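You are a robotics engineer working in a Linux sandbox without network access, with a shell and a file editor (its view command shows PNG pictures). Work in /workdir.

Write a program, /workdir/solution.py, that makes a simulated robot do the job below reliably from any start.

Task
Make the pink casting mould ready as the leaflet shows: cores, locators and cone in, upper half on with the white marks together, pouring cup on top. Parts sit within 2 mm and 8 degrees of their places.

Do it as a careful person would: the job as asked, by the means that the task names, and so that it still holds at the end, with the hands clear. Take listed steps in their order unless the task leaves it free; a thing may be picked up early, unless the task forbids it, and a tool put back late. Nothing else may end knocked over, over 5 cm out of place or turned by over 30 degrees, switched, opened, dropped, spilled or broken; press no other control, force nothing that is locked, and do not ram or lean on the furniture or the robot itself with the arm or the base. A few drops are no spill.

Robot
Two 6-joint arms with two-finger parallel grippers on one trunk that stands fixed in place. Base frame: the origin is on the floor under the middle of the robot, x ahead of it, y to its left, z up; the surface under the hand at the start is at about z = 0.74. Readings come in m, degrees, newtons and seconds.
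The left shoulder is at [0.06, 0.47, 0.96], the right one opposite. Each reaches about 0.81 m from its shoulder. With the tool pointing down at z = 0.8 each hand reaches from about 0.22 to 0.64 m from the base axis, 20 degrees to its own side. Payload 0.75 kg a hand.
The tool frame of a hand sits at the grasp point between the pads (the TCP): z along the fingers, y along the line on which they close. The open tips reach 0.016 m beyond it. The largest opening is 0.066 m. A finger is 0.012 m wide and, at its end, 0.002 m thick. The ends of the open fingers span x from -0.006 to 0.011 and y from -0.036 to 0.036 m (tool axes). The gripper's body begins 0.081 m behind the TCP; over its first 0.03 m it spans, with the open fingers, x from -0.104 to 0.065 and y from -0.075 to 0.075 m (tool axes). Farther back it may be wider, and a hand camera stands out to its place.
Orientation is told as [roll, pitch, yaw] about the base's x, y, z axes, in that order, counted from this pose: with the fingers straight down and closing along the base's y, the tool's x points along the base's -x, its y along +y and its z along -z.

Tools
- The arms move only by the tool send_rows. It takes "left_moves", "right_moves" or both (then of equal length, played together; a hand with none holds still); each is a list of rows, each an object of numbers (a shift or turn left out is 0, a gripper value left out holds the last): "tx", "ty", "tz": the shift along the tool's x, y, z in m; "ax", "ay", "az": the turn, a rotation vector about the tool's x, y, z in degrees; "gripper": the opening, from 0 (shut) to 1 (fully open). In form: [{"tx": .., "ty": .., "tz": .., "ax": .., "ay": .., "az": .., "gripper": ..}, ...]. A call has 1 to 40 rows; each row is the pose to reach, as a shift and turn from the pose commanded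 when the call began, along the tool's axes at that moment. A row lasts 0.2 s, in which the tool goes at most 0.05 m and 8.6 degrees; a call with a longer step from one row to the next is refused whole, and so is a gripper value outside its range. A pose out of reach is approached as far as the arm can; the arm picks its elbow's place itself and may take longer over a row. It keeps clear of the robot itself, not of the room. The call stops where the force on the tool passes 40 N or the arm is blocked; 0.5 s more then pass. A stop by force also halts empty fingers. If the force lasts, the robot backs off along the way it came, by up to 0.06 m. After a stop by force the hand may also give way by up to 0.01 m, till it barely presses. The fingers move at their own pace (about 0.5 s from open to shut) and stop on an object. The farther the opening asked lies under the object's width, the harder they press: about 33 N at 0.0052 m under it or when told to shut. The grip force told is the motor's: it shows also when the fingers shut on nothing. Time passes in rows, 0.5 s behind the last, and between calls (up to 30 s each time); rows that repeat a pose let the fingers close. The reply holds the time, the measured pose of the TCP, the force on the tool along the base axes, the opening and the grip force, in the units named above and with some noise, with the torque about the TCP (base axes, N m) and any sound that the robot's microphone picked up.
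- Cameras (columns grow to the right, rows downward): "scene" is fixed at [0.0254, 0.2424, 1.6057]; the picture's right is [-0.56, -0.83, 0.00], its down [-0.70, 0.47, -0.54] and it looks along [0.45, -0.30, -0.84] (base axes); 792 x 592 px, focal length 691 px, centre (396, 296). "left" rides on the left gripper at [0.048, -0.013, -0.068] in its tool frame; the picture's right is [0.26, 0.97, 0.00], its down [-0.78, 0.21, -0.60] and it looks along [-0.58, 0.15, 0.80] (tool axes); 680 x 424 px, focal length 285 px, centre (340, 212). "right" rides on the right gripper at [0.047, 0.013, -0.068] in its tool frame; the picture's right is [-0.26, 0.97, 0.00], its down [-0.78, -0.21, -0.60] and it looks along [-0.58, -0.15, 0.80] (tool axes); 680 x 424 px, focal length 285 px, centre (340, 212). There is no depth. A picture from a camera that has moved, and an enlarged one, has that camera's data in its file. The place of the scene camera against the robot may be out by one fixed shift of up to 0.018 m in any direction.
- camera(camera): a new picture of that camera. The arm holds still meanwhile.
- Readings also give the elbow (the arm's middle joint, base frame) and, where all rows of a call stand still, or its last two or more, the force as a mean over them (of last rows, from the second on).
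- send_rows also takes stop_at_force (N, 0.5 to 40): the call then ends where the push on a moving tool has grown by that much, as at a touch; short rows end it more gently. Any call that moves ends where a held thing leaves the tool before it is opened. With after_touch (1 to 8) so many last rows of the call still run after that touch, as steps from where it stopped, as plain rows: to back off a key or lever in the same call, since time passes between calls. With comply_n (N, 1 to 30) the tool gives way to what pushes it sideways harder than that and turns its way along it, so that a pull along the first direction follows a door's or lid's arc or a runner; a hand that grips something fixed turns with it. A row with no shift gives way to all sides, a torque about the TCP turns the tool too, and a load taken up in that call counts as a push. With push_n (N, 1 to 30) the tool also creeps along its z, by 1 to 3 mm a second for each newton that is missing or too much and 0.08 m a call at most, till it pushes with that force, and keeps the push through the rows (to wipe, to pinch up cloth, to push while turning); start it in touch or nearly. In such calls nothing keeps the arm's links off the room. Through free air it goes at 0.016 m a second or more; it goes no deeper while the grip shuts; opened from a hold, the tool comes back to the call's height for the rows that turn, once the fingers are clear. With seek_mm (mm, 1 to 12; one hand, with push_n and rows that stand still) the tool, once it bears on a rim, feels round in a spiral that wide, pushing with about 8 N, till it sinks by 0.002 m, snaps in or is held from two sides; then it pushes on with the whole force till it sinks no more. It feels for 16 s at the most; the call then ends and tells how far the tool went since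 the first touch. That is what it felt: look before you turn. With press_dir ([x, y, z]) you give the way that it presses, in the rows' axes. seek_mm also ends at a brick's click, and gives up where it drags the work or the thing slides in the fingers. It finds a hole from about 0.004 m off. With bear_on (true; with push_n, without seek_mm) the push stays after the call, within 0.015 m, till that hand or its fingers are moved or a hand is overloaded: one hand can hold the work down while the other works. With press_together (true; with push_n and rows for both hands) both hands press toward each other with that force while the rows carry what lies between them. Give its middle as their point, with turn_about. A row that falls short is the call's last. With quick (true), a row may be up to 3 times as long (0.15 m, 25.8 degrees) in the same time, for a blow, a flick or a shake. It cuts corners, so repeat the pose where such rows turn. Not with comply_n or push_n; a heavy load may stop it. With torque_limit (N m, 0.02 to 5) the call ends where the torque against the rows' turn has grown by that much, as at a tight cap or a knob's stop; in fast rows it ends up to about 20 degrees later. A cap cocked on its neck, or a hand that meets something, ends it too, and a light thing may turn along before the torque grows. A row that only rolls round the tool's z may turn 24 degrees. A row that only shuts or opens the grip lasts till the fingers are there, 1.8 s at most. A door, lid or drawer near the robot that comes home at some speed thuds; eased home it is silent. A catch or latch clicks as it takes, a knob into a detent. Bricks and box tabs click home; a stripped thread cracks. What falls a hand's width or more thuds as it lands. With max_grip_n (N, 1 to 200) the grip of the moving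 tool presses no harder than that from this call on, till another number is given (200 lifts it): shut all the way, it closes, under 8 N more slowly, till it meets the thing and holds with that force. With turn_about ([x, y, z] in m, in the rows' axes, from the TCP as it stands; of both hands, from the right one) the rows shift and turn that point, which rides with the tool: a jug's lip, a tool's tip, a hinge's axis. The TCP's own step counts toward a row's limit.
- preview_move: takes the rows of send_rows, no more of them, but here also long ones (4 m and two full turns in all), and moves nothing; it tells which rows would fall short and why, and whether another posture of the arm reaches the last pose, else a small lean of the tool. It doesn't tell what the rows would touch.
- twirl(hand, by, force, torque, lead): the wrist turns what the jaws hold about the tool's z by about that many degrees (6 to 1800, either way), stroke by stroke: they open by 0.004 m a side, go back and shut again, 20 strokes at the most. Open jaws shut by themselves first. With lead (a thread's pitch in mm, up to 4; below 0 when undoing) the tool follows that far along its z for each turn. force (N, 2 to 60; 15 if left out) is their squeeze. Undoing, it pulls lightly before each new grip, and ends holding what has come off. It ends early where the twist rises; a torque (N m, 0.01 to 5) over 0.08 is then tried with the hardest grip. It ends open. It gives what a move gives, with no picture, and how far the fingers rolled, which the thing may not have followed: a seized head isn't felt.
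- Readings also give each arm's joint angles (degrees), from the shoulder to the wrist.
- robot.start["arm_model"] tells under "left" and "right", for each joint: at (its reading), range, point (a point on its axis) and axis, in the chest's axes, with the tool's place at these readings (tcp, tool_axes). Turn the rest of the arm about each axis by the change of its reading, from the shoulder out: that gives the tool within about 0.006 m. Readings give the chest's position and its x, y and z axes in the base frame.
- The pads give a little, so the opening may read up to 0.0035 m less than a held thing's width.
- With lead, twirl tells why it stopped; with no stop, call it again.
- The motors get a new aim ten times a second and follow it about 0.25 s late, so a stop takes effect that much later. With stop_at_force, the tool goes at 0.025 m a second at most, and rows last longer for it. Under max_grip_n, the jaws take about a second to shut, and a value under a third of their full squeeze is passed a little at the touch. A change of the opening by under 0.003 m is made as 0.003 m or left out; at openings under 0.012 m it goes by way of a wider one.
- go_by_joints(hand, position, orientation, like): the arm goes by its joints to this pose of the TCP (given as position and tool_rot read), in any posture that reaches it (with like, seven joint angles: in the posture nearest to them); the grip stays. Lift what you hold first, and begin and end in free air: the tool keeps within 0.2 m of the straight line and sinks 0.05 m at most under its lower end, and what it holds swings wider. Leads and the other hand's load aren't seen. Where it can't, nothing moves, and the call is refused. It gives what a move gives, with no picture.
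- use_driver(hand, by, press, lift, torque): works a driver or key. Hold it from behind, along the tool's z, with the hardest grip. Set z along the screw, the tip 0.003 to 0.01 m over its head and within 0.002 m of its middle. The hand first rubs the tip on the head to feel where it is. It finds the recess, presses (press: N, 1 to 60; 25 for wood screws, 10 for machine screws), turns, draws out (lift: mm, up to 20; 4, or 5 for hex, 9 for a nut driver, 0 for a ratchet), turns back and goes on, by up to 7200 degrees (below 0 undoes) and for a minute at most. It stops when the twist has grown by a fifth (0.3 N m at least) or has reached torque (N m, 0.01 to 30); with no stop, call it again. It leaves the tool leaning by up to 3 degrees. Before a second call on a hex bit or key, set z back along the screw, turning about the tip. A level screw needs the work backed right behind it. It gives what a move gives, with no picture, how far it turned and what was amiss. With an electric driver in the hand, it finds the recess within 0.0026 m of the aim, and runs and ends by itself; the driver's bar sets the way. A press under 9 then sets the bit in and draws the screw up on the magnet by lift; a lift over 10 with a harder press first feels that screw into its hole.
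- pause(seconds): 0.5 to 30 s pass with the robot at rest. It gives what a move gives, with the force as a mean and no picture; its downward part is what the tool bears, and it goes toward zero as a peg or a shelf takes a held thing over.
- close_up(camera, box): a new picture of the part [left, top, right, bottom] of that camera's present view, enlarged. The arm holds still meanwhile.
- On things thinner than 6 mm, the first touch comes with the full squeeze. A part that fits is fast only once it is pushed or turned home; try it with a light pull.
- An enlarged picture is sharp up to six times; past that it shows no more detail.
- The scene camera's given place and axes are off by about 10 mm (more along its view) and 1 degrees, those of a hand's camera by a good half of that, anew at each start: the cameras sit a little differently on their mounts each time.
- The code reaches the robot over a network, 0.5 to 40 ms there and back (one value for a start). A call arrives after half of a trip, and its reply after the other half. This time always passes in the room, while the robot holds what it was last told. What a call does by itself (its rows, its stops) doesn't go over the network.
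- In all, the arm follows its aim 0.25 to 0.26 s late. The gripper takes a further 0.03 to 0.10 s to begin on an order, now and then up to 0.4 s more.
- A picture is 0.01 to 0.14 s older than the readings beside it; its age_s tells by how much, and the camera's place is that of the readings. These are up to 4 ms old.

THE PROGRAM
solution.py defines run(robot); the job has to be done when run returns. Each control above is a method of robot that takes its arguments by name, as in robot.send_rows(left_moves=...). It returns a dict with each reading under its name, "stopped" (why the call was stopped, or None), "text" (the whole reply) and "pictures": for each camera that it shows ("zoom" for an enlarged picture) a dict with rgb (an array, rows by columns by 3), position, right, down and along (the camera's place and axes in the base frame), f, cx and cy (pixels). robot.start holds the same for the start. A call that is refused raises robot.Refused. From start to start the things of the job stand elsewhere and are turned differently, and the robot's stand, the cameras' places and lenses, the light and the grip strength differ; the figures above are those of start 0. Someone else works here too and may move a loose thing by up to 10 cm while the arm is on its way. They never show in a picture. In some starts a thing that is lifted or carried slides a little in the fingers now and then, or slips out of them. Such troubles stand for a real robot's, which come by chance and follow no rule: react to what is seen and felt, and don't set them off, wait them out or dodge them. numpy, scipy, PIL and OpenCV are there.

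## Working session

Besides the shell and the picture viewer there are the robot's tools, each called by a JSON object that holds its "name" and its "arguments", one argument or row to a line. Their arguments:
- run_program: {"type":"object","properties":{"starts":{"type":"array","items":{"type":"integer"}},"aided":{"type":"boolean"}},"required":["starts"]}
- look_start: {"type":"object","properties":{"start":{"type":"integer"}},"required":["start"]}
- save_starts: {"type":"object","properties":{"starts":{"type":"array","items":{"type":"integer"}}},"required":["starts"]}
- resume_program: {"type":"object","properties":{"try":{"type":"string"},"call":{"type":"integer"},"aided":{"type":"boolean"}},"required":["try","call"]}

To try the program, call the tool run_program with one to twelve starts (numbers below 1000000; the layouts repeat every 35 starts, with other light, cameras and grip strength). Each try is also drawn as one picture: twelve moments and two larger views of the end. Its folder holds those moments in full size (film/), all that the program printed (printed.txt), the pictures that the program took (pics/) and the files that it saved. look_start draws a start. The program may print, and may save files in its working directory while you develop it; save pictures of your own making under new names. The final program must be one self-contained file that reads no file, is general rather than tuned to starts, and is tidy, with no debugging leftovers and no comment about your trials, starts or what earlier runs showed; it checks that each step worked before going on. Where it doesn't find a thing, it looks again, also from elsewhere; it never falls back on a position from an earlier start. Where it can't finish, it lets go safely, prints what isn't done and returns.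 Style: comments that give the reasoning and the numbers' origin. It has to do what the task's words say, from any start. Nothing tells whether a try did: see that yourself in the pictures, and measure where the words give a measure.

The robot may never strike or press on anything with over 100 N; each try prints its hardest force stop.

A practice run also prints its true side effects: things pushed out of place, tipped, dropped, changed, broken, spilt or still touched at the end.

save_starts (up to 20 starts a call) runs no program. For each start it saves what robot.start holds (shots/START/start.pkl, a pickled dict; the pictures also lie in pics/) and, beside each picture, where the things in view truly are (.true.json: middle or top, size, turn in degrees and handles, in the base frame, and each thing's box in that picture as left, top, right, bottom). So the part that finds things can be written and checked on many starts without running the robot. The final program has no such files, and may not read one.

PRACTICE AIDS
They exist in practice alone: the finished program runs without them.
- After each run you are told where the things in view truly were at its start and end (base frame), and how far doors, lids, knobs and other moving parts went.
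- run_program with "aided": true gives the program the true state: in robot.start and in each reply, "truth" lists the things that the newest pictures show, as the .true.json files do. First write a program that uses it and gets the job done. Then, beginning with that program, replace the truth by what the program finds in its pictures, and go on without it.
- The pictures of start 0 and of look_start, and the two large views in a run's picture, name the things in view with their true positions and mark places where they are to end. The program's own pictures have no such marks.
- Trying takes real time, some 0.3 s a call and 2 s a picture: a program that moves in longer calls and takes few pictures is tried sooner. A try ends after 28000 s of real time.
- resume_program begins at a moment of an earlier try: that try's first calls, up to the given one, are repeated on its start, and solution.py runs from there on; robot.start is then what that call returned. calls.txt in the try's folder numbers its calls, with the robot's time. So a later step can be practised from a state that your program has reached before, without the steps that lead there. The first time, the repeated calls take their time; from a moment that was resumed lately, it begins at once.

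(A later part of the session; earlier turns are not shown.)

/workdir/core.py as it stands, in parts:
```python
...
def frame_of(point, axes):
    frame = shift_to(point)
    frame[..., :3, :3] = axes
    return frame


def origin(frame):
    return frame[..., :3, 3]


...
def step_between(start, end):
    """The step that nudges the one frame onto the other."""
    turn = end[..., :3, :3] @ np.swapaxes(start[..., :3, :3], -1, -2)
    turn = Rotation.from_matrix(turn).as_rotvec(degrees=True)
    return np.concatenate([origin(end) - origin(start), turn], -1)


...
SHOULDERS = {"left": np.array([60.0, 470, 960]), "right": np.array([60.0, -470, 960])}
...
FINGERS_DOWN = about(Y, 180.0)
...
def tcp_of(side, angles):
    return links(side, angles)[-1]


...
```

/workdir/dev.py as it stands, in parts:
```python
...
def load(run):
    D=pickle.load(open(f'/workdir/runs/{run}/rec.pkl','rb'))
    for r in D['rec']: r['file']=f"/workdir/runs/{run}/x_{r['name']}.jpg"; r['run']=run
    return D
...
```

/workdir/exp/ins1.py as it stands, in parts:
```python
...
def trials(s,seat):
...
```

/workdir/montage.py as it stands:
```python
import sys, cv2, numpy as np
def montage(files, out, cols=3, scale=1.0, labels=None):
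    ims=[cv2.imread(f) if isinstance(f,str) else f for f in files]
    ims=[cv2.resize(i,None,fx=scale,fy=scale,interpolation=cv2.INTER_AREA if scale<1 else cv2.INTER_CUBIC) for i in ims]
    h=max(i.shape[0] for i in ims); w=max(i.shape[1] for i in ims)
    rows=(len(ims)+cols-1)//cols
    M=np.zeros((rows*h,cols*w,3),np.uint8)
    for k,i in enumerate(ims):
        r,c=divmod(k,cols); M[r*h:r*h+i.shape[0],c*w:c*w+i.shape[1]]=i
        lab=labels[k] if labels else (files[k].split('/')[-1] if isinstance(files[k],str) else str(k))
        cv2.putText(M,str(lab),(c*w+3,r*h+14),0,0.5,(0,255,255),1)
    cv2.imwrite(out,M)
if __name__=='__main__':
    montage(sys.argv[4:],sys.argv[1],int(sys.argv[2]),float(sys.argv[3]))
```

```bash
cd /workdir && cat > exp/mv2.py <<'E'
from dev import *
import sys
D=pickle.load(open(f'runs/{sys.argv[1]}/rec.pkl','rb')); a,b=int(sys.argv[2]),int(sys.argv[3])
for m in D['moves']:
    if a<=m['n']<=b:
        print(m['n'],'want',m['goal']-m['before'],'got',m['got']-m['before'],'aim-got',m['aim']-m['got'],'err',origin(tcp_of(m['side'],m['got']))-origin(tcp_of(m['side'],m['goal'])),m['force'])
E
./py exp/mv2.py 017_start1 686 712; echo; ./py exp/mv2.py 017_start18 455 497
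```

```text
686 want [ 0.   -8.58 -2.3  -7.37  9.69  8.88] got [-0.16 -8.31 -2.68 -7.36  9.71  8.73] aim-got [ 0.04 -3.21 -0.97  0.1   0.    0.4 ] err [ 2.36 -0.58 -0.01] [0.2, -0.3, -9.9]
691 want [  32.6    17.47  -28.29  -34.28    4.31 -270.21] got [  32.44   17.26  -28.41  -34.57    4.04 -269.69] aim-got [ 0.15 -1.03 -1.16  0.02  0.05 -0.62] err [ 2.81 -0.    3.19] [-3.9, -4.5, -5.0]
692 want [ 0.16  1.79  1.14 -0.37 -2.79  0.37] got [ 0.14  1.76  0.97 -0.43 -2.92  0.31] aim-got [ 0.12 -1.05 -0.15 -0.01 -0.31 -0.02] err [1.12 0.93 1.5 ] [0.6, 0.8, -3.7]
694 want [0.01 0.   0.02 0.27 0.48 0.  ] got [-0.02  0.01 -0.08  0.68  0.86 -0.14] aim-got [-0.03 -2.41 -0.55 -0.28 -0.42 -0.05] err [-0.82 -0.2  -0.08] [-2.2, -3.8, -5.9]
695 want [-0.01  0.   -0.01 -0.25 -0.24 -0.  ] got [-0.05 -0.06 -0.07  0.11 -0.19 -0.53] aim-got [-0.03 -2.36 -0.6  -0.65 -0.64  0.35] err [-0.08  0.42  0.76] [-1.7, -2.5, -5.9]
696 want [-0.01  0.   -0.   -0.17  0.02 -0.  ] got [ 0.01 -0.01 -0.04 -0.11  0.   -0.28] aim-got [-0.09 -2.41 -0.63 -0.54 -0.44  0.13] err [0.01 0.41 0.38] [-3.2, -2.2, -6.3]
697 want [-0.11  1.85  1.02 -0.35 -2.58  1.03] got [-0.13  0.74  0.3  -0.41 -2.19  0.49] aim-got [-0.22  0.    0.46 -0.41 -0.97  0.64] err [ 4.07  3.62 14.29] [-4.6, -2.7, 11.7]
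702 want [-1.31 -1.7   2.38  0.89 -1.58 -2.59] got [-1.52 -1.84  2.46  1.04 -1.72 -2.76] aim-got [-0.06 -3.63 -0.37 -0.41 -0.46 -0.03] err [ 1.36 -1.01  1.05] [4.4, 5.9, -7.3]
704 want [ 0.02  0.    0.    0.5  -0.05  0.  ] got [ 0.01 -0.05  0.18  0.06 -0.39  0.05] aim-got [ 0.04 -2.29 -0.98  0.13 -0.17  0.07] err [ 0.72 -0.45 -0.03] [-0.8, 0.0, -7.2]
705 want [0.02 0.   0.01 0.37 0.08 0.  ] got [ 0.01 -0.   -0.02  0.92  0.09 -0.38] aim-got [ 0.02 -2.34 -0.77 -0.58 -0.03  0.5 ] err [-0.66  0.7   0.05] [0.3, 0.2, -6.7]
706 want [-0.02  0.   -0.   -0.42  0.02 -0.  ] got [-0.01 -0.   -0.01 -0.27  0.01 -0.34] aim-got [-0.01 -2.35 -0.79 -0.66 -0.2   0.45] err [-0.23  0.26  0.01] [1.2, 1.2, -6.5]
707 want [ 0.24  2.31  0.21 -1.58 -1.5   1.71] got [ 0.21  0.74  0.18 -1.49 -1.13  1.13] aim-got [ 0.16  0.51 -0.31 -0.59 -0.78  0.87] err [ 1.93  1.64 14.76] [-6.6, -6.8, 8.7]
711 want [ 0.    1.27  0.36 -0.62 -1.57  0.75] got [-0.01  0.6   0.34 -0.87 -1.2   0.11] aim-got [-0.03 -0.41 -0.34 -0.21 -0.84  0.92] err [ 0.91 -0.09  6.06] [-6.5, -6.0, 4.3]

457 want [-0.01  0.    0.   -0.21 -0.1  -0.  ] got [ 0.05  0.09 -0.05 -0.45 -0.48  0.37] aim-got [-0.16 -2.15  0.32  0.57 -0.46 -0.47] err [ 0.24 -0.9  -0.41] [-1.0, -0.4, -1.3]
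458 want [-0.01  0.    0.01 -0.12  0.39  0.  ] got [ 0.02  0.02 -0.09 -0.16  0.12  0.16] aim-got [-0.1  -2.05  0.31  0.48  0.17 -0.26] err [ 0.32 -1.08  0.77] [1.2, -4.2, -1.0]
459 want [-0.    0.    0.01 -0.11  0.35  0.  ] got [-0.02 -0.02 -0.02 -0.24  0.58  0.37] aim-got [-0.07 -1.99  0.18  0.55 -0.15 -0.46] err [-0.32  0.44 -0.11] [-1.1, 2.3, -0.7]
460 want [-0.22  0.76  0.93  2.43 -1.63 -2.22] got [-0.07  0.49  0.28  1.97 -1.42 -1.51] aim-got [-0.32 -0.39  1.09  1.01 -0.7  -1.01] err [ 2.26 -2.05  6.9 ] [-0.7, 0.2, 5.9]
465 want [-0.75 -1.88  3.19  0.4  -0.94 -1.73] got [-0.82 -1.82  3.5   1.26 -1.26 -2.23] aim-got [-0.1  -3.23 -0.08 -0.34 -0.16  0.21] err [ 0.18  0.37 -1.54] [3.8, -7.8, -1.9]
468 want [-0.12 -1.35  3.2   3.34 -3.15 -4.04] got [-0.07 -1.34  3.    2.53 -3.03 -3.09] aim-got [-0.17 -3.15  0.21  0.94 -0.43 -1.07] err [-0.38 -0.34  0.26] [3.5, -7.6, -2.9]
469 want [ 0.02  0.   -0.01  0.22 -0.    0.  ] got [ 0.01 -0.04  0.2   0.35 -0.29 -0.41] aim-got [-0.04 -1.82 -0.46  0.56  0.13 -0.06] err [-0.23 -0.13 -0.38] [-0.8, 1.0, 0.0]
470 want [-0.07  1.23 -0.18  0.98 -0.33 -1.17] got [-0.16  0.62 -0.13  1.78 -0.36 -1.99] aim-got [-0.06  0.07 -0.71 -0.26 -0.37  0.24] err [ 1.08 -1.96  7.92] [-3.7, 8.7, 6.8]
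475 want [ 1.13  0.87 -3.32 -5.86  1.79  6.45] got [ 1.11  0.79 -3.18 -5.98  1.84  6.63] aim-got [ 0.09 -0.45 -0.87  0.27  0.05 -0.07] err [-0.58  0.37 -0.2 ] [-3.1, 6.5, 0.5]
478 want [ 0.02  0.   -0.01  0.26 -0.25  0.  ] got [ 0.01 -0.06  0.04  0.26 -0.29  0.15] aim-got [-0.01 -1.69 -0.48  0.45 -0.39 -0.4 ] err [-0.12 -0.11  0.37] [-0.5, 0.2, 0.1]
479 want [ 0.03  1.19  0.01  0.62 -0.69 -1.39] got [ 0.04  0.78 -0.2   1.66 -1.09 -2.23] aim-got [ 0.08 -0.05 -0.21 -0.6  -0.    0.43] err [ 2.51 -2.98  8.  ] [-1.7, 1.2, 4.5]
484 want [-0.18 -0.81  0.41 -2.9   0.32  3.2 ] got [-0.21 -0.71  0.52 -2.32  0.51  2.68] aim-got [-0.1  -3.12 -0.11 -0.44 -0.1   0.63] err [ 0.36  1.28 -1.53] [3.2, -7.2, -3.4]
487 want [-0.04 -0.88  2.18  2.78 -2.56 -3.26] got [-0.04 -0.69  1.78  2.51 -2.3  -2.83] aim-got [-0.11 -3.26  0.37  0.4  -0.73 -0.55] err [ 0.32 -0.37 -0.13] [3.0, -7.4, -3.0]
488 want [-0.01  0.    0.01 -0.16  0.13 -0.  ] got [ 0.01 -0.05  0.25 -0.36 -0.23 -0.04] aim-got [-0.03 -1.85 -0.4   0.29  0.21 -0.16] err [-0.71 -0.14 -0.8 ] [1.8, -2.5, -1.9]
489 want [ 0.02  0.   -0.01  0.26  0.05  0.  ] got [-0.    0.   -0.02  0.72  0.22 -0.18] aim-got [ 0.01 -1.89 -0.16 -0.03 -0.09 -0.  ] err [0.56 0.39 0.34] [1.3, -2.1, 0.1]
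490 want [-0.02  0.    0.   -0.2  -0.11 -0.  ] got [-0.01 -0.04  0.09 -0.08 -0.49 -0.46] aim-got [-0.02 -1.83 -0.29 -0.18 -0.13  0.29] err [-0.05 -0.83  0.5 ] [0.9, -2.8, -0.9]
491 want [-0.    1.12 -0.12  0.65 -0.24 -0.5 ] got [-0.    0.74 -0.63  0.59 -0.08 -0.69] aim-got [-0.02 -0.18 -0.11  0.21 -0.46 -0.21] err [ 1.58 -2.69  7.73] [-3.0, 6.0, 5.5]
495 want [ 0.    0.46 -0.12  0.4  -0.26 -0.45] got [-0.    0.07 -0.12 -0.05  0.05 -0.15] aim-got [-0.01 -0.15 -0.62  0.62 -0.62 -0.67] err [ 0.12 -0.21  3.8 ] [-7.5, 11.8, 6.9]
497 want [ 0.   -3.27  0.44 -3.03  2.22  3.5 ] got [-0.07 -3.09  0.34 -3.11  2.51  3.81] aim-got [ 0.06 -3.23  0.25  0.1  -0.15 -0.16] err [-0.73  0.45 -2.  ] [3.0, -5.7, -2.9]
```

```bash
cd /workdir && cat > exp/raw2.py <<'E'
import pickle,glob
import core
from core import *
from scipy.optimize import least_squares
np.set_printoptions(precision=3,suppress=True,linewidth=200)
for f in sorted(glob.glob('runs/015_*/trials.pkl'))[:5]:
    R=pickle.load(open(f,'rb'))['raw']
    for side in('left','right'):
        J=[];P=[]
        for n,s,r in R:
            if s!=side: continue
            turn = Rotation.from_euler("xyz", r[f"{side}_tool_rot"], degrees=True).as_matrix()
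            P.append(frame_of(1000 * np.array(r[f"{side}_position"]), turn) @ FINGERS_DOWN)
            j=np.delete(r[side+'_joint angles'],2)-[0,0,90,0,0,0]; J.append(j*([-1,1,1,-1,1,-1] if side=='left' else 1))
        J,P=map(np.array,(J,P))
        if len(J)<100: continue
        sh=SHOULDERS[side].copy()
        def res(p):
            core.UPPER_ARM=np.array([p[0],0,300.]); core.WRIST_TO_TCP=p[1]; core.SHOULDERS[side]=sh+p[2:5]
            r=step_between(tcp_of(side,J),P); core.SHOULDERS[side]=sh; return r
        s=least_squares(lambda p:(res(p)/[.25,.25,.25,.05,.05,.05]).ravel(),[60,200,0,0,0]); r=res(s.x); print(f[5:16],side,len(J),s.x,'mean',r.mean(0),'sd',r.std(0)); r=res(np.array([59.55,199.7,0,0,.2]));print('    fixed',r.mean(0),r.std(0))
        # repeated readings
        same=(J[1:]==J[:-1]).all(1); d=step_between(P[:-1],P[1:])[same]; print('    same joints',same.sum(),d.std(0)/2**.5)
E
./py exp/raw2.py
```

```text
015_start12 left 335 [ 59.493 199.786   0.041  -0.033  -0.005] mean [ 0.    -0.     0.    -0.006  0.003  0.041] sd [0.304 0.277 0.349 0.062 0.059 0.054]
    fixed [ 0.026 -0.023 -0.244 -0.006  0.003  0.041] [0.305 0.277 0.35  0.062 0.059 0.054]
    same joints 5 [0.063 0.096 0.028 0.    0.028 0.028]
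015_start16 left 245 [ 59.585 199.648   0.002   0.002  -0.073] mean [-0.    -0.    -0.     0.002  0.018  0.032] sd [0.285 0.275 0.368 0.058 0.06  0.049]
    fixed [ 0.009  0.008 -0.254  0.002  0.018  0.032] [0.285 0.276 0.369 0.058 0.06  0.049]
    same joints 4 [0.05  0.035 0.117 0.03  0.014 0.019]
015_start18 left 309 [ 59.531 199.551   0.036  -0.039  -0.23 ] mean [ 0.    -0.    -0.    -0.014  0.012  0.042] sd [0.285 0.267 0.338 0.055 0.063 0.051]
    fixed [-0.003 -0.01  -0.277 -0.014  0.012  0.042] [0.284 0.269 0.339 0.055 0.063 0.051]
    same joints 6 [0.033 0.049 0.049 0.022 0.014 0.   ]
015_start18 right 152 [ 59.628 199.807  -0.013  -0.128   0.076] mean [-0.     0.    -0.    -0.041  0.002 -0.051] sd [0.282 0.248 0.317 0.054 0.054 0.051]
    fixed [ 0.027 -0.087 -0.282 -0.041  0.002 -0.051] [0.282 0.248 0.318 0.054 0.054 0.051]
    same joints 6 [0.068 0.054 0.041 0.026 0.    0.   ]
015_start29 left 192 [ 59.575 199.68   -0.023  -0.004  -0.062] mean [ 0.     0.    -0.     0.037  0.001  0.033] sd [0.307 0.24  0.349 0.061 0.053 0.055]
    fixed [-0.01  -0.006 -0.263  0.037  0.001  0.033] [0.307 0.241 0.349 0.061 0.053 0.055]
    same joints 1 [0. 0. 0. 0. 0. 0.]
015_start29 right 288 [ 59.535 199.596  -0.011   0.034  -0.138] mean [ 0.     0.     0.     0.017  0.036 -0.04 ] sd [0.285 0.249 0.327 0.051 0.05  0.052]
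    fixed [-0.033  0.017 -0.229  0.017  0.036 -0.04 ] [0.285 0.251 0.327 0.051 0.05  0.052]
    same joints 3 [0.088 0.    0.088 0.03  0.025 0.007]
015_start3/ left 397 [ 59.631 199.549  -0.104   0.036  -0.18 ] mean [-0.     0.    -0.    -0.     0.025  0.04 ] sd [0.284 0.261 0.316 0.053 0.063 0.049]
    fixed [-0.061 -0.007 -0.284 -0.     0.025  0.04 ] [0.285 0.261 0.317 0.053 0.063 0.049]
    same joints 17 [0.047 0.06  0.064 0.027 0.01  0.001]
```

```bash
cd /workdir && ls && wc -l src/*.py && cat build.py && cat ed.py
```

```text
build.py
cal1.py
cal2.py
cal3.py
core.py
dev.py
ed.py
exp
fing.py
geo1.py
lead1.py
lib.py
log.txt
montage.py
old
pics
py
runs
shots
show.py
shp.py
solution.py
src
start0
sv.py
t1.py
t2.py
t3.py
t4.py
trk.py
truth.py
v
   169 src/a_geometry.py
   155 src/b_shapes.py
   341 src/c_vision.py
   159 src/c_wparts.py
   311 src/d_arm.py
   231 src/e_space.py
   196 src/f_plan.py
   374 src/g_scene.py
   307 src/h_job.py
  2243 total
"""build.py [experiment.py]: joins src/*.py into core.py, and with the job (or an experiment) into solution.py"""
import sys, glob
files=sorted(glob.glob('/workdir/src/*.py'))
core=''.join(open(f).read() for f in files)
open('/workdir/core.py','w').write(core)
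open('/workdir/solution.py','w').write(core+''.join('\n\n'+open(f).read() for f in sys.argv[1:]))
import glob
def _find(a):
    fs=[f for f in glob.glob('/workdir/src/*.py')+['/workdir/exp/dbg.py']*0 if a in open(f).read()]
    if len(fs)!=1 or open(fs[0]).read().count(a)!=1: print('!!! NO UNIQUE MATCH',fs,repr(a[:90])); return None
    return fs[0]
def sub(a,b):
    p=_find(a)
    if p: s=open(p).read(); open(p,'w').write(s.replace(a,b))
def between(a,b,new):
    p=_find(a)
    if p:
        s=open(p).read(); i=s.index(a)
        if b and b not in s[i+1:]: print('!!! NO END',b); return
        j=s.index(b,i+1) if b else len(s); open(p,'w').write(s[:i]+new+s[j:])
```

```bash
cd /workdir && cat src/a_geometry.py src/b_shapes.py
```

```text
import copy

import cv2
import numpy as np
from scipy.spatial.transform import Rotation

# ---------------------------------------------------------------------------
# Frames. Lengths are in millimetres and angles in degrees. A frame is a 4 x 4
# matrix; the helpers also take whole arrays of them.
# ---------------------------------------------------------------------------

X, Y, Z = range(3)
DOWN = np.array([0, 0, -1.0])


def shift(x=0.0, y=0.0, z=0.0):
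    x, y, z = np.broadcast_arrays(x, y, z)
    frame = np.tile(np.eye(4), x.shape + (1, 1))
    frame[..., :3, 3] = np.stack([x, y, z], -1)
    return frame


def shift_to(point):
    return shift(*np.moveaxis(np.asarray(point, float), -1, 0))


def about(axis, degrees):
    angle = np.radians(degrees)
    frame = np.tile(np.eye(4), angle.shape + (1, 1))
    a, b = (axis + 1) % 3, (axis + 2) % 3
    frame[..., a, a] = frame[..., b, b] = np.cos(angle)
    frame[..., b, a] = np.sin(angle)
    frame[..., a, b] = -np.sin(angle)
    return frame


def frame_of(point, axes):
    frame = shift_to(point)
    frame[..., :3, :3] = axes
    return frame


def origin(frame):
    return frame[..., :3, 3]


def inverse(frame):
    axes = np.swapaxes(frame[..., :3, :3], -1, -2)
    return frame_of(-(axes @ frame[..., :3, 3:])[..., 0], axes)


def carry(frame, points):
    """Points given in the frame, in the axes that the frame is given in."""
    return points @ np.swapaxes(frame[..., :3, :3], -1, -2) + frame[..., None, :3, 3]


def nudged(frame, step):
    """The frame shifted by step[:3] and turned about its origin by step[3:]."""
    step = np.asarray(step, float)
    turn = Rotation.from_rotvec(step[..., 3:], degrees=True).as_matrix()
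    return frame_of(origin(frame) + step[..., :3], turn @ frame[..., :3, :3])


def step_between(start, end):
    """The step that nudges the one frame onto the other."""
    turn = end[..., :3, :3] @ np.swapaxes(start[..., :3, :3], -1, -2)
    turn = Rotation.from_matrix(turn).as_rotvec(degrees=True)
    return np.concatenate([origin(end) - origin(start), turn], -1)


def length(vectors):
    return np.linalg.norm(vectors, axis=-1)


def unit(vectors):
    return vectors / np.maximum(length(vectors), 1e-9)[..., None]


def level(degrees):
    """The level unit vector with this heading."""
    angle = np.radians(degrees)
    return np.stack([np.cos(angle), np.sin(angle), 0 * angle], -1)


def heading(vectors):
    return np.degrees(np.arctan2(vectors[..., Y], vectors[..., X]))


def angle_between(a, b):
    return np.degrees(np.arccos(np.clip((unit(a) * unit(b)).sum(-1), -1, 1)))


def wrapped(degrees):
    return (degrees + 180) % 360 - 180


def lean(frame):
    """How far the frame's z is from pointing up."""
    return np.degrees(np.arccos(np.clip(frame[..., Z, Z], -1, 1)))


def grid(*ranges):
    """Every combination of the ranges, as one flat array for each of them."""
    return [values.ravel() for values in np.meshgrid(*ranges, indexing="ij")]


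# ---------------------------------------------------------------------------
# Kinematics. The six joints are waist, shoulder, elbow, forearm roll, wrist
# pitch and wrist roll; the lengths and ranges are those of the robot's arm model.
# ---------------------------------------------------------------------------

SHOULDERS = {"left": np.array([60.0, 470, 960]), "right": np.array([60.0, -470, 960])}
UPPER_ARM = np.array([60.0, 0, 300])
FOREARM = 300.0
WRIST_TO_TCP = 200.0
FINGERS_DOWN = about(Y, 180.0)
# The wrist is kept bent, away from its singularity, and all joints some degrees
# inside their ranges, since the command has to run ahead of the joint.
LOWEST_ANGLES = np.array([-120, -60, -59, -150, 10, -168.0])
HIGHEST_ANGLES = np.array([120, 66, 80, 150, 118, 168.0])


def links(side, angles):
    """Frames after each of the six joints, and that of the TCP."""
    offsets = [SHOULDERS[side], (0, 0, 0), UPPER_ARM, (FOREARM, 0, 0), (0, 0, 0), (0, 0, 0)]
    frames = [np.eye(4)]
    for joint, (offset, axis) in enumerate(zip(offsets, (Z, Y, Y, X, Y, X))):
        frames.append(frames[-1] @ shift(*offset) @ about(axis, angles[..., joint]))
    return frames[1:] + [frames[-1] @ shift(WRIST_TO_TCP) @ about(Y, 90.0)]


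def tcp_of(side, angles):
    return links(side, angles)[-1]


def angles_of(side, tcp):
    """Joint angles, elbow up, for a pose of the TCP; out of reach the arm is straight."""
    wrist = origin(tcp) - WRIST_TO_TCP * tcp[..., :3, Z] - SHOULDERS[side]
    out, up, span, upper = length(wrist[..., :2]), wrist[..., Z], length(wrist), length(UPPER_ARM)
    bend = np.clip((upper**2 + span**2 - FOREARM**2) / (2 * upper * span), -1, 1)
    rise = np.arctan2(up, out) + np.arccos(bend)
    waist = heading(wrist)
    shoulder = np.degrees(np.arctan2(UPPER_ARM[Z], UPPER_ARM[X]) - rise)
    droop = -np.degrees(np.arctan2(up - upper * np.sin(rise), out - upper * np.cos(rise)))
    rest = about(Y, -droop) @ about(Z, -waist) @ tcp @ about(Y, -90.0)
    twists = np.degrees([np.arctan2(rest[..., Y, X], -rest[..., Z, X]),
                         np.arccos(np.clip(rest[..., X, X], -1, 1)),
                         np.arctan2(rest[..., X, Y], rest[..., X, Z])])
    return np.stack([waist, shoulder, droop - shoulder, *twists], -1)


def gravity_torques(side, angles, load):
    """Torque of the weight on each joint in N m, for links of about 0.75 kg and a load in kg."""
    frames = links(side, angles)
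    at = [origin(frame) / 1000 for frame in frames]
    masses = [(1, 0.8, (at[1] + at[2]) / 2), (2, 0.75, (at[2] + at[3]) / 2),
              (4, 0.75, at[3] + 0.4 * (at[6] - at[3])), (4, load, at[6])]
    torques = np.zeros(np.shape(angles))
    for joint, axis in ((1, Y), (2, Y), (3, X), (4, Y)):
        for last_joint, mass, centre in masses:
            if joint <= last_joint:
                moment = np.cross(centre - at[joint], [0, 0, -9.8 * mass])
                torques[..., joint] += (moment * frames[joint][..., :3, axis]).sum(-1)
    return torques


def hand_frame(point, yaw, pitch):
    """A hand whose fingers close along a level line; pitch swings them away from the camera."""
    return shift_to(point) @ about(Z, yaw) @ about(Y, -np.asarray(pitch, float)) @ FINGERS_DOWN


# ---------------------------------------------------------------------------
# Shapes, as measured in enlarged pictures. A part's frame lies in the middle of
# its foot, with z towards its top.
# ---------------------------------------------------------------------------

TABLE_TOP, BOARD_TOP, MOULD_TOP = 740.0, 752.0, 772.0
MOULD_RADIUS, MOULD_THICKNESS = 89.8, 20.0


class Solid:
    """A stack of rings, with points along its edges to compare with a picture."""

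    def __init__(self, rings, spacing=1.2):
        rings = np.asarray(rings, float)
        self.corners = rings.reshape(-1, 3)
        beside = np.roll(rings, -1, 1)
        walls = unit(np.cross(beside[1:] - rings[:-1], rings[1:] - beside[:-1]))
        lid = np.tile([0, 0, 1.0], (1, rings.shape[1], 1))
        faces = np.concatenate([-lid, walls, lid])
        # Each edge, by its two ends and the normals of the two faces that meet in it.
        around = np.stack([rings, beside, faces[:-1], faces[1:]], -2).reshape(-1, 4, 3)
        along = np.stack([rings[:-1], rings[1:], walls, np.roll(walls, 1, 1)], -2).reshape(-1, 4, 3)
        edges = np.concatenate([around, along])
        span = edges[:, 1] - edges[:, 0]
        counts = np.maximum(np.round(length(span) / spacing), 1).astype(int)
        share = np.concatenate([(np.arange(count) + 0.5) / count for count in counts])
        which = np.repeat(np.arange(len(edges)), counts)
        self.points = edges[which, 0] + share[:, None] * span[which]
        self.spans = span[which] / counts[which, None]
        self.faces = edges[which, 2:]
        self.sharp = angle_between(self.faces[:, 0], self.faces[:, 1]) > 43

    def outline(self, eye):
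        """The edge points that show from there: the silhouette and the sharp creases."""
        facing = (self.faces * (eye - self.points)[:, None]).sum(-1) > 0
        shown = (facing[:, 0] != facing[:, 1]) | (facing[:, 0] & self.sharp)
        return self.points[shown], self.spans[shown]


class Assembly:
    """Several solids that are fitted as one."""

    def __init__(self, solids):
        self.solids = solids
        self.corners = np.concatenate([solid.corners for solid in solids])

    def outline(self, eye):
        return map(np.concatenate, zip(*(solid.outline(eye) for solid in self.solids)))


class Above:
    """What shows of a solid that is sunk in a hole up to this height."""

    def __init__(self, solid, height):
        self.solid, self.height, self.corners = solid, height, solid.corners

    def outline(self, eye):
        points, spans = self.solid.outline(eye)
        return points[points[:, Z] > self.height], spans[points[:, Z] > self.height]


class Turned(Solid):
    """A body of revolution from its (radius, height) pairs, perhaps with a bore in its top."""

    def __init__(self, profile, bore=None):
        self.radii, self.heights = np.array(profile, float).T
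        top, widest = self.heights[-1], self.radii.max()
        self.hollow = bore is not None
        if self.hollow:
            profile = [*profile, (bore, top + 0.01), (bore, top - 1.5)]
        circle = level(np.linspace(0, 360, 32 if widest < 20 else 96, endpoint=False))
        super().__init__([circle * radius + [0, 0, height] for radius, height in profile],
                         1.2 if widest < 20 else 3)

    def outline(self, eye):
        points, spans = super().outline(eye)
        if not self.hollow:
            return points, spans
        # The two hollow parts are not convex, so they hide some of their own edges.
        sights = points[:, None] + unit(eye - points)[:, None] * np.geomspace(0.6, 60, 16)[:, None]
        inside = ((length(sights[..., :2]) < np.interp(sights[..., Z], self.heights, self.radii) - 0.4)
                  & (sights[..., Z] > 0.1) & (sights[..., Z] < self.heights[-1] - 0.1)).any(1)
        return points[~inside], spans[~inside]


def finger(side, gap, back):
    """The last `back` mm of one finger. The hand's frame lies between the two tips."""
    tip = np.array([[-5, 0, 0], [5, 0, 0], [5, 1.5, 0], [-5, 1.5, 0.0]])
    at_25 = np.array([[-13, 2.2, -25], [10.5, 2.2, -25], [10.5, 11.7, -25], [-13, 12, -25.0]])
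    rings = np.array([tip + (at_25 - tip) * back / 25, tip]) + [0, gap / 2, 0]
    return (rings * [1, side, 1])[:, ::side]


ROUND_HOLES = [(56.0, bearing) for bearing in (0, 90, 180, 270)]
DROP_HOLES = [(52.0, bearing) for bearing in (45, 135, 225, 315)]
LOCATOR_HOLES = [(77.0, bearing) for bearing in (20, 160, 250)]
DROP_SECTION = np.vstack([6.53 * level(np.arange(-120, 121, 40.0)), [[-11.5, 0.8, 0], [-11.5, -0.8, 0]]])


class Kind:
    """A kind of part: its shape, where it goes, and how it can rest and be held.

    seats: its places in the lower half's frame. grip_height: where the fingers take it, high
    enough to leave them over the hole. rests: the (lean, spin) pairs in which it lies still.
    keyed: its heading matters. two_ended: both ends are alike. mass: in kg, where it matters.
    """

    def __init__(self, name, solid, holes, depth, grip_height, rests=(), keyed=False,
                 two_ended=False, mass=0.0):
        self.name, self.solid, self.depth, self.mass = name, solid, depth, mass
        self.seats = [about(Z, float(bearing)) @ shift(out, 0, -depth) for out, bearing in holes]
        self.rests, self.keyed, self.two_ended = [(0, 0), *rests], keyed, two_ended
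        self.grip_height = grip_height
        self.height = solid.corners[:, Z].max()
        self.radius = length(solid.corners[:, :2]).max()
        self.middle = np.array([0, 0, self.height / 2])
        self.blocks = [solid.corners]

    def flipped(self, frame):
        return frame @ shift(z=self.height) @ about(X, 180.0)

    def rest_of(self, frame, within=6):
        """The lean of the resting pose that the frame is near to, or None."""
        tips = [tip for tip, _ in self.rests] + [180] * self.two_ended
        nearest = min(tips, key=lambda tip: abs(tip - lean(frame)))
        return nearest if abs(nearest - lean(frame)) < within else None

    def resting(self, point, yaw, tip, spin=0.0):
        """The frame of such a part, tipped over and spun, that rests on this point."""
        turned = about(Z, yaw) @ about(Y, np.asarray(tip, float)) @ about(Z, np.asarray(spin, float))
        turned = turned @ shift_to(-self.middle)
        lowest = carry(turned, self.solid.corners)[..., Z].min(-1)
        return shift_to(point) @ shift(z=-lowest) @ turned


DOME = [(6.95 * np.cos(angle), 13 + 6.95 * np.sin(angle)) for angle in np.radians([0, 18, 36, 54, 72, 86])]
CONE = Kind("cone", Turned([(12, 0), (13, 1), (13, 13.9), (2, 24)]), [(0, 0)], 6, 12.5,
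            [(90, 0), (137, 0)])
DROP = Kind("drop core", Solid([DROP_SECTION * size + [0, 0, height]
                                for size, height in ((0.8, 0), (1, 2.1), (1, 19.9), (0.8, 22))]),
            DROP_HOLES, 10, 17, [(90, spin) for spin in (20, -20, 60, -60, 100, -100, 120.6, -120.6)],
            keyed=True, two_ended=True)
ROUND = Kind("round core", Turned([(5.6, 0), (7, 2.3), (7, 19.7), (5.6, 22)]), ROUND_HOLES,
             10, 17, [(90, 0)], two_ended=True)
LOCATOR = Kind("locator", Turned([(6, 0), (6.95, 1), *DOME]), LOCATOR_HOLES, 6, 12.3, [(90, 0)])
UPPER = Kind("upper half", Turned([(MOULD_RADIUS, 0), (MOULD_RADIUS, 20), (21.7, 20.01), (21.7, 42)], 13.3),
             [(0, 0)], 0, 31, keyed=True, mass=0.6)
CUP = Kind("pouring cup", Turned([(10.8, 0), (11.8, 1), (11.8, 14), (16, 14.01), (16, 16), (26, 36),
                                  (26, 46)], 24), [(0, 0)], -28, 41, [(67, 0), (180, 0)])
DISC = Turned([(MOULD_RADIUS, 0), (MOULD_RADIUS, MOULD_THICKNESS)])
UPPER.blocks = [DISC.corners, UPPER.solid.corners[UPPER.solid.corners[:, Z] > MOULD_THICKNESS]]
INSERTS = [CONE, DROP, ROUND, LOCATOR]
LEAFLET_ORDER = [*INSERTS, UPPER, CUP]
```

```bash
cd /workdir && cat src/d_arm.py
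```

```text
# ---------------------------------------------------------------------------
# Calibration. The hands truly lie some millimetres and degrees from where they
# are read, so each sight of the lower half corrects a model of the arm (a Kalman
# filter): a shift of its base, an offset of each joint, and one of the hand.
# ---------------------------------------------------------------------------

TIPS_FROM_TCP = shift(3, 0, 16.5)
ARM_DOUBT = [5, 5, 5, 1, 1.5, 1.5, 3, 3, 1, 1, 1, 1, 1, 5]
MOULD_DOUBT = [300, 300, 90]


class Calibration:
    """The state holds 14 numbers for each arm, then x, y and heading of the lower half."""

    def __init__(self):
        self.state = np.zeros(31)
        self.doubt = np.diag(np.array(ARM_DOUBT * 2 + MOULD_DOUBT, float)**2)

    @staticmethod
    def terms(side, state):
        own = state[..., :14] if side == "left" else state[..., 14:28]
        offsets = np.concatenate([own[..., 3:8], 0 * own[..., :1]], -1)
        return shift_to(own[..., :3]), offsets, TIPS_FROM_TCP @ nudged(np.eye(4), own[..., 8:])

    def hand(self, side, angles, state=None):
        base, offsets, tips = self.terms(side, self.state if state is None else state)
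        return base @ tcp_of(side, angles + offsets) @ tips

    def angles(self, side, hand):
        base, offsets, tips = self.terms(side, self.state)
        return angles_of(side, inverse(base) @ hand @ inverse(tips)) - offsets

    def mould(self, state=None):
        x, y, turn = (self.state if state is None else state)[..., 28:].T
        return shift(x, y, MOULD_TOP) @ about(Z, turn)

    def release_mould(self, frame):
        """The lower half may have moved: start its place afresh from this frame."""
        self.state[28:] = [*origin(frame)[:2], heading(frame[:3, X])]
        self.doubt[28:], self.doubt[:, 28:] = 0, 0
        self.doubt[28:, 28:] = np.diag(np.array(MOULD_DOUBT, float)**2)

    def learn(self, side, angles, mould, spread):
        """Take in a sight of the lower half; False if it can't have stayed where it was."""
        seen = inverse(self.hand(side, angles)) @ mould
        # The arm is not quite rigid: 0.4 mm and 0.15 degrees are left over in any such model.
        loose = 0.4 + 0.002 * length(origin(seen))
        noise = 0.3 * spread + np.diag([loose**2] * 3 + [0.15**2] * 3)
        state = self.state
        for _ in range(3):
            tried = state + np.vstack([np.zeros(31), 0.01 * np.eye(31)])
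            misses = step_between(self.mould(tried), self.hand(side, angles, tried) @ seen)
            slopes = (misses[1:] - misses[0]).T / 0.01
            miss = misses[0] + slopes @ (self.state - state)
            weight = np.linalg.inv(slopes @ self.doubt @ slopes.T + noise)
            gain = self.doubt @ slopes.T @ weight
            state = self.state - gain @ miss
        if miss @ weight @ miss > 45:
            return False
        self.state, self.doubt = state, self.doubt - gain @ slopes @ self.doubt
        self.doubt[:28, :28] += np.diag((0.01 * np.array(ARM_DOUBT * 2))**2)
        return True


# ---------------------------------------------------------------------------
# Moving an arm
# ---------------------------------------------------------------------------

WIDEST_GAP = 66.0
# A soft joint with friction rests short of its command by so many degrees:
#   a + b * own + c * load + way * (d + e * |own + load / 2|) + ripple.
# own and load are the torques of the arm's weight and of what it holds, and way is the sign of its
# last motion. These values are typical of the difference between command and reading; each move
# refines them.
USUAL_LAG = [[0, 0, 0, 0.15, 0, 0], [-0.4, -0.16, -0.28, 0.2, 0.14, 0], [0, -0.1, -0.28, 0.15, 0.08, 0],
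             [0, -0.7, -0.8, 0.15, 0, 0], [0, -0.7, -0.8, 0.22, 0, 0], [0, 0, 0, 0.22, 0, 0]]
LAG_DOUBT = [0.2, 0.05, 0.08, 0.1, 0.03, 0.2]
# Steps under these angles, about 0.2 mm at the fingertips, are lost in the friction.
STILL = np.array([0.025, 0.04, 0.05, 0.05, 0.05, 0.2])
SHOULDER = np.eye(6)[1]
# Weights for a fine correction, in mm2 to the square degree: the wrist is to do most of it.
RELUCTANCE = [4, 0, 2, 0.05, 0.05, 1000]


class Blocked(Exception):
    """The arm was stopped on its way."""


def usual_mount(side):
    """The hand camera's place in the hand's frame, as the robot's description gives it."""
    sign = 1 if side == "left" else -1
    right, along = unit(np.array([[0.256 * sign, 0.967, 0], [-0.576, 0.153 * sign, 0.803]]))
    down = unit(np.cross(along, right))
    axes = np.stack([np.cross(down, along), down, along], -1)
    return inverse(TIPS_FROM_TCP) @ frame_of([47.3, -12.6 * sign, -68], axes)


class Arm:
    def __init__(self, robot, side, calibration):
        self.robot, self.side, self.calibration = robot, side, calibration
        self.mount = usual_mount(side)
        self.lag = np.array(USUAL_LAG, float)
        self.lag_doubt = np.tile(np.diag(LAG_DOUBT)**2, (6, 1, 1))
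        self.way = np.zeros(6)
        self.load = 0.0
        self.read(robot.start)
        self.aim = self.angles

    def read(self, reply):
        turn = Rotation.from_euler("xyz", reply[f"{self.side}_tool_rot"], degrees=True).as_matrix()
        tcp = frame_of(1000 * np.array(reply[f"{self.side}_position"]), turn) @ FINGERS_DOWN
        self.angles = angles_of(self.side, tcp)
        self.gap = 1000 * reply[f"{self.side}_finger_gap"]
        self.reply = reply

    @property
    def hand(self):
        return self.calibration.hand(self.side, self.angles)

    def angles_for(self, hand):
        return self.calibration.angles(self.side, hand)

    def restate_aim(self):
        """Command the aim absolutely, since rows only shift a command that can't be read."""
        tcp = tcp_of(self.side, self.aim) @ inverse(FINGERS_DOWN)
        turn = Rotation.from_matrix(tcp[:3, :3]).as_euler("xyz", degrees=True)
        try:
            self.read(self.robot.go_by_joints(
                hand=self.side, position=(origin(tcp) / 1000).tolist(), orientation=turn.tolist(),
                like=self.reply[f"{self.side}_joint angles"]))
        except self.robot.Refused:
            self.aim = self.aim_for(self.angles, self.way)
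        else:
            self.check_stop()

    def check_stop(self):
        """After a stop the robot takes the measured pose for its command."""
        if self.reply["stopped"]:
            self.aim = self.angles
            raise Blocked(self.reply["stopped"])

    def lag_terms(self, angles, way):
        own = gravity_torques(self.side, angles, 0.0)
        load, one = gravity_torques(self.side, angles, self.load) - own, np.ones_like(own)
        return np.stack([one, own, load, way * one, way * abs(own + load / 2), one], -1)

    def aim_for(self, angles, way):
        return angles + (self.lag_terms(angles, way) * self.lag).sum(-1)

    def forget_ripple(self, steps):
        """The friction's ripple is local: what is known of it fades over some degrees of travel."""
        kept = np.exp(-abs(steps).sum(0) / 5 - 0.1)
        self.lag[:, -1] *= kept
        self.lag_doubt[:, -1] *= kept[:, None]
        self.lag_doubt[:, :, -1] *= kept[:, None]
        self.lag_doubt[:, -1, -1] += (1 - kept**2) * LAG_DOUBT[-1]**2

    def learn_lag(self, moved):
        terms = self.lag_terms(self.angles, self.way)
        misses = self.aim - self.aim_for(self.angles, self.way)
        # A joint that stuck tells something only if it was pulled harder than thought needed.
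        telling = (self.way != 0) & (abs(misses).max() < 2.5) & ((moved * self.way > 0.05) | (misses * self.way > 0))
        for joint in np.flatnonzero(telling):
            doubt, term = self.lag_doubt[joint], terms[joint]
            gain = doubt @ term / (term @ doubt @ term + 0.1**2)
            self.lag[joint] += gain * misses[joint].clip(-0.8, 0.8)
            doubt -= np.outer(gain, term @ doubt)

    def send(self, aims, gap=None):
        """Command these joint angles one after the other, in rows within the robot's limits."""
        rows = []
        for start, end in zip([self.aim, *aims], aims):
            step = step_between(tcp_of(self.side, start), tcp_of(self.side, end))
            count = int(max(length(step[:3]) / 44, length(step[3:]) / 7.6)) + 1
            rows += list(np.linspace(start, end, count + 1)[1:])
        # 20 rows turn the tool by less than half a turn, which keeps their rotation vectors unique.
        for first in range(0, len(rows), 20):
            part = np.array(rows[first:first + 20])
            tools = inverse(tcp_of(self.side, self.aim)) @ tcp_of(self.side, part)
            steps = step_between(np.eye(4), tools) / [1000, 1000, 1000, 1, 1, 1]
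            moves = [dict(zip(("tx", "ty", "tz", "ax", "ay", "az"), step)) for step in steps.tolist()]
            if gap is not None:
                moves[0]["gripper"] = float(np.clip(gap / WIDEST_GAP, 0, 1))
            self.read(self.robot.send_rows(**{f"{self.side}_moves": moves}))
            self.aim = part[-1]
            self.check_stop()

    def follow(self, path, gap=None, free=True):
        """Go along these joint angles, with each command ahead of its joint by the lag.

        A joint that is to stay is commanded to the middle of its friction, where it sticks.
        """
        before = self.angles
        steps = np.diff(np.vstack([before, path]), axis=0)
        ways = np.sign(steps) * (abs(steps).sum(0) > STILL)
        self.way = ways[-1]
        self.forget_ripple(steps)
        aims = self.aim_for(path, ways)
        self.send([*aims, aims[-1]], gap)
        if free:
            self.learn_lag(self.angles - before)

    def slopes(self, point):
        """How far this point of the hand's frame goes for a degree of each joint."""
        near = self.calibration.hand(self.side, self.angles + 0.01 * np.eye(6))
        return (carry(near, point[None])[:, 0] - carry(self.hand, point[None])).T / 0.01

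    def settle(self, hand, tolerance, tries):
        """Correct till the fingertips are within the tolerance sideways and twice that in height."""
        for _ in range(tries):
            miss = origin(hand) - origin(self.hand)
            if length(miss * [1, 1, 0.5]) < tolerance:
                return
            # The three big joints alone make up for a small error of the wrist.
            slopes = self.slopes(np.zeros(3))[:, :3]
            step = np.linalg.solve(slopes.T @ slopes + 0.05 * np.eye(3), slopes.T @ miss)
            self.follow((self.angles + np.r_[step, 0, 0, 0])[None])

    def straight(self, start, end, pace):
        """Joint angles along the straight way between two poses of the hand, `pace` mm apart."""
        step = step_between(start, end)
        count = int(max(length(step[:3]) / pace, length(step[3:]) / 5)) + 1
        return self.angles_for(nudged(start, np.linspace(0, 1, count + 1)[1:, None] * step))

    def line(self, hand, pace, free=True):
        self.follow(self.straight(self.hand, hand, pace), free=free)

    def swung_up(self, hand, height):
        """The pose from which the shoulder alone lowers the hand by so much into this one."""
        reach = length((origin(hand) - SHOULDERS[self.side])[:2])
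        angles = self.angles_for(hand) - np.degrees(height / reach) * SHOULDER
        return self.calibration.hand(self.side, angles)

    def swing_in(self, foot, mouth, end):
        """Lead this point of the hand's frame through the mouth of a hole, and go on to `end`.

        Joints that start together break loose at different times, which throws the hand a
        millimetre or two off its line. So the light wrist joints take aim first, and then the
        shoulder alone swings the point 3 mm deep into the hole.
        """
        for tries_left in range(3, -1, -1):
            slopes, miss = self.slopes(foot), mouth - carry(self.hand, foot[None])[0]
            step = np.linalg.solve(slopes.T @ slopes + np.diag(RELUCTANCE), slopes.T @ miss)
            swing = step * SHOULDER
            if length(slopes @ swing - miss) < 0.45 or not tries_left:
                break
            self.follow((self.angles + step - swing)[None])
        swing -= 3 / slopes[Z, 1] * SHOULDER
        arc = self.angles + np.array([0.25, 0.5, 0.75, 1, 1])[:, None] * swing
        rest = self.straight(self.calibration.hand(self.side, arc[-1]), end, 2.5)
        self.follow(np.vstack([arc, rest]), free=False)

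    def seek(self):
        """Let the robot feel for a hole from its rim. It tells its success as a stop."""
        self.send([self.aim_for(self.angles + 0.2 * SHOULDER, SHOULDER)])
        down = DOWN @ tcp_of(self.side, self.aim)[:3, :3]
        self.read(self.robot.send_rows(**{f"{self.side}_moves": [{}, {}]}, push_n=4, seek_mm=4,
                                       press_dir=down.tolist()))
        self.aim = self.aim_for(self.angles, SHOULDER)
        self.restate_aim()

    def grip(self, gap):
        self.send([self.aim], gap)

    def view_from(self, hand, picture=None):
        """What the camera sees with the hand in this pose, the fingers masked."""
        view = View(picture or self.robot.start["pictures"][self.side], hand @ self.mount)
        for side in (-1, 1):
            corners = carry(hand, finger(side, self.gap, 75).reshape(-1, 3))
            view.hide(corners, 0.8 * view.scale(origin(hand)))
        return view

    def picture(self, point=None, size=None):
        """A new view; with a point, enlarged to `size` mm around it."""
        if point is None:
            return self.view_from(self.hand, self.robot.camera(camera=self.side)["pictures"][self.side])
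        whole = self.view_from(self.hand)
        frame = np.array(whole.free.shape[::-1], float)
        half = frame / 2 * np.clip(size * whole.scale(point) / frame[1], 1 / 6, 1)
        middle = np.clip(whole.pixels(point), half, frame - half)
        box = np.r_[middle - half, middle + half].clip(0, np.tile(frame, 2))
        reply = self.robot.close_up(camera=self.side, box=box.tolist())
        return self.view_from(self.hand, reply["pictures"]["zoom"])

    def find_mount(self):
        """Find the open fingertips in the hand's own picture, which tells where the camera sits.

        Gives how well their silhouettes fit, and that mount.
        """
        view = self.picture(origin(self.hand), 80)
        view.place, view.free[:] = usual_mount(self.side), 1
        tips = Assembly([Solid(finger(side, self.gap, 16), 0.8) for side in (-1, 1)])
        bright = view.rgb.max(-1).clip(55, 100).astype(float)

        def likeness(frame):
            shares = []
            for side in (-1, 1):
                whole, tip = (carry(frame, finger(side, self.gap, back).reshape(-1, 3))
                              for back in (75, 1))
                near = view.cover(tip, 5 * view.scale(origin(frame))) > 0
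                shares.append(correlation(bright[near], 1.0 - view.cover(whole)[near]))
            return np.mean(shares)

        frames = [fit_solid(tips, shift(x, y, z), [view], np.eye(6)[:3] * 3, 2)[0]
                  for x, y, z in zip(*grid([-8, 0, 8], [-8, 0, 8], [-8, 0, 8]))]
        fits = [fit_solid(tips, frame, [view], np.diag([1, 1, 1, 0.4, 0.4, 0.4]), 5, 0.6)
                for frame in sorted(frames, key=likeness)[-6:]]
        frame, _ = max(fits, key=lambda fit: fit[1] + likeness(fit[0]))
        return likeness(frame), inverse(frame) @ view.place
```

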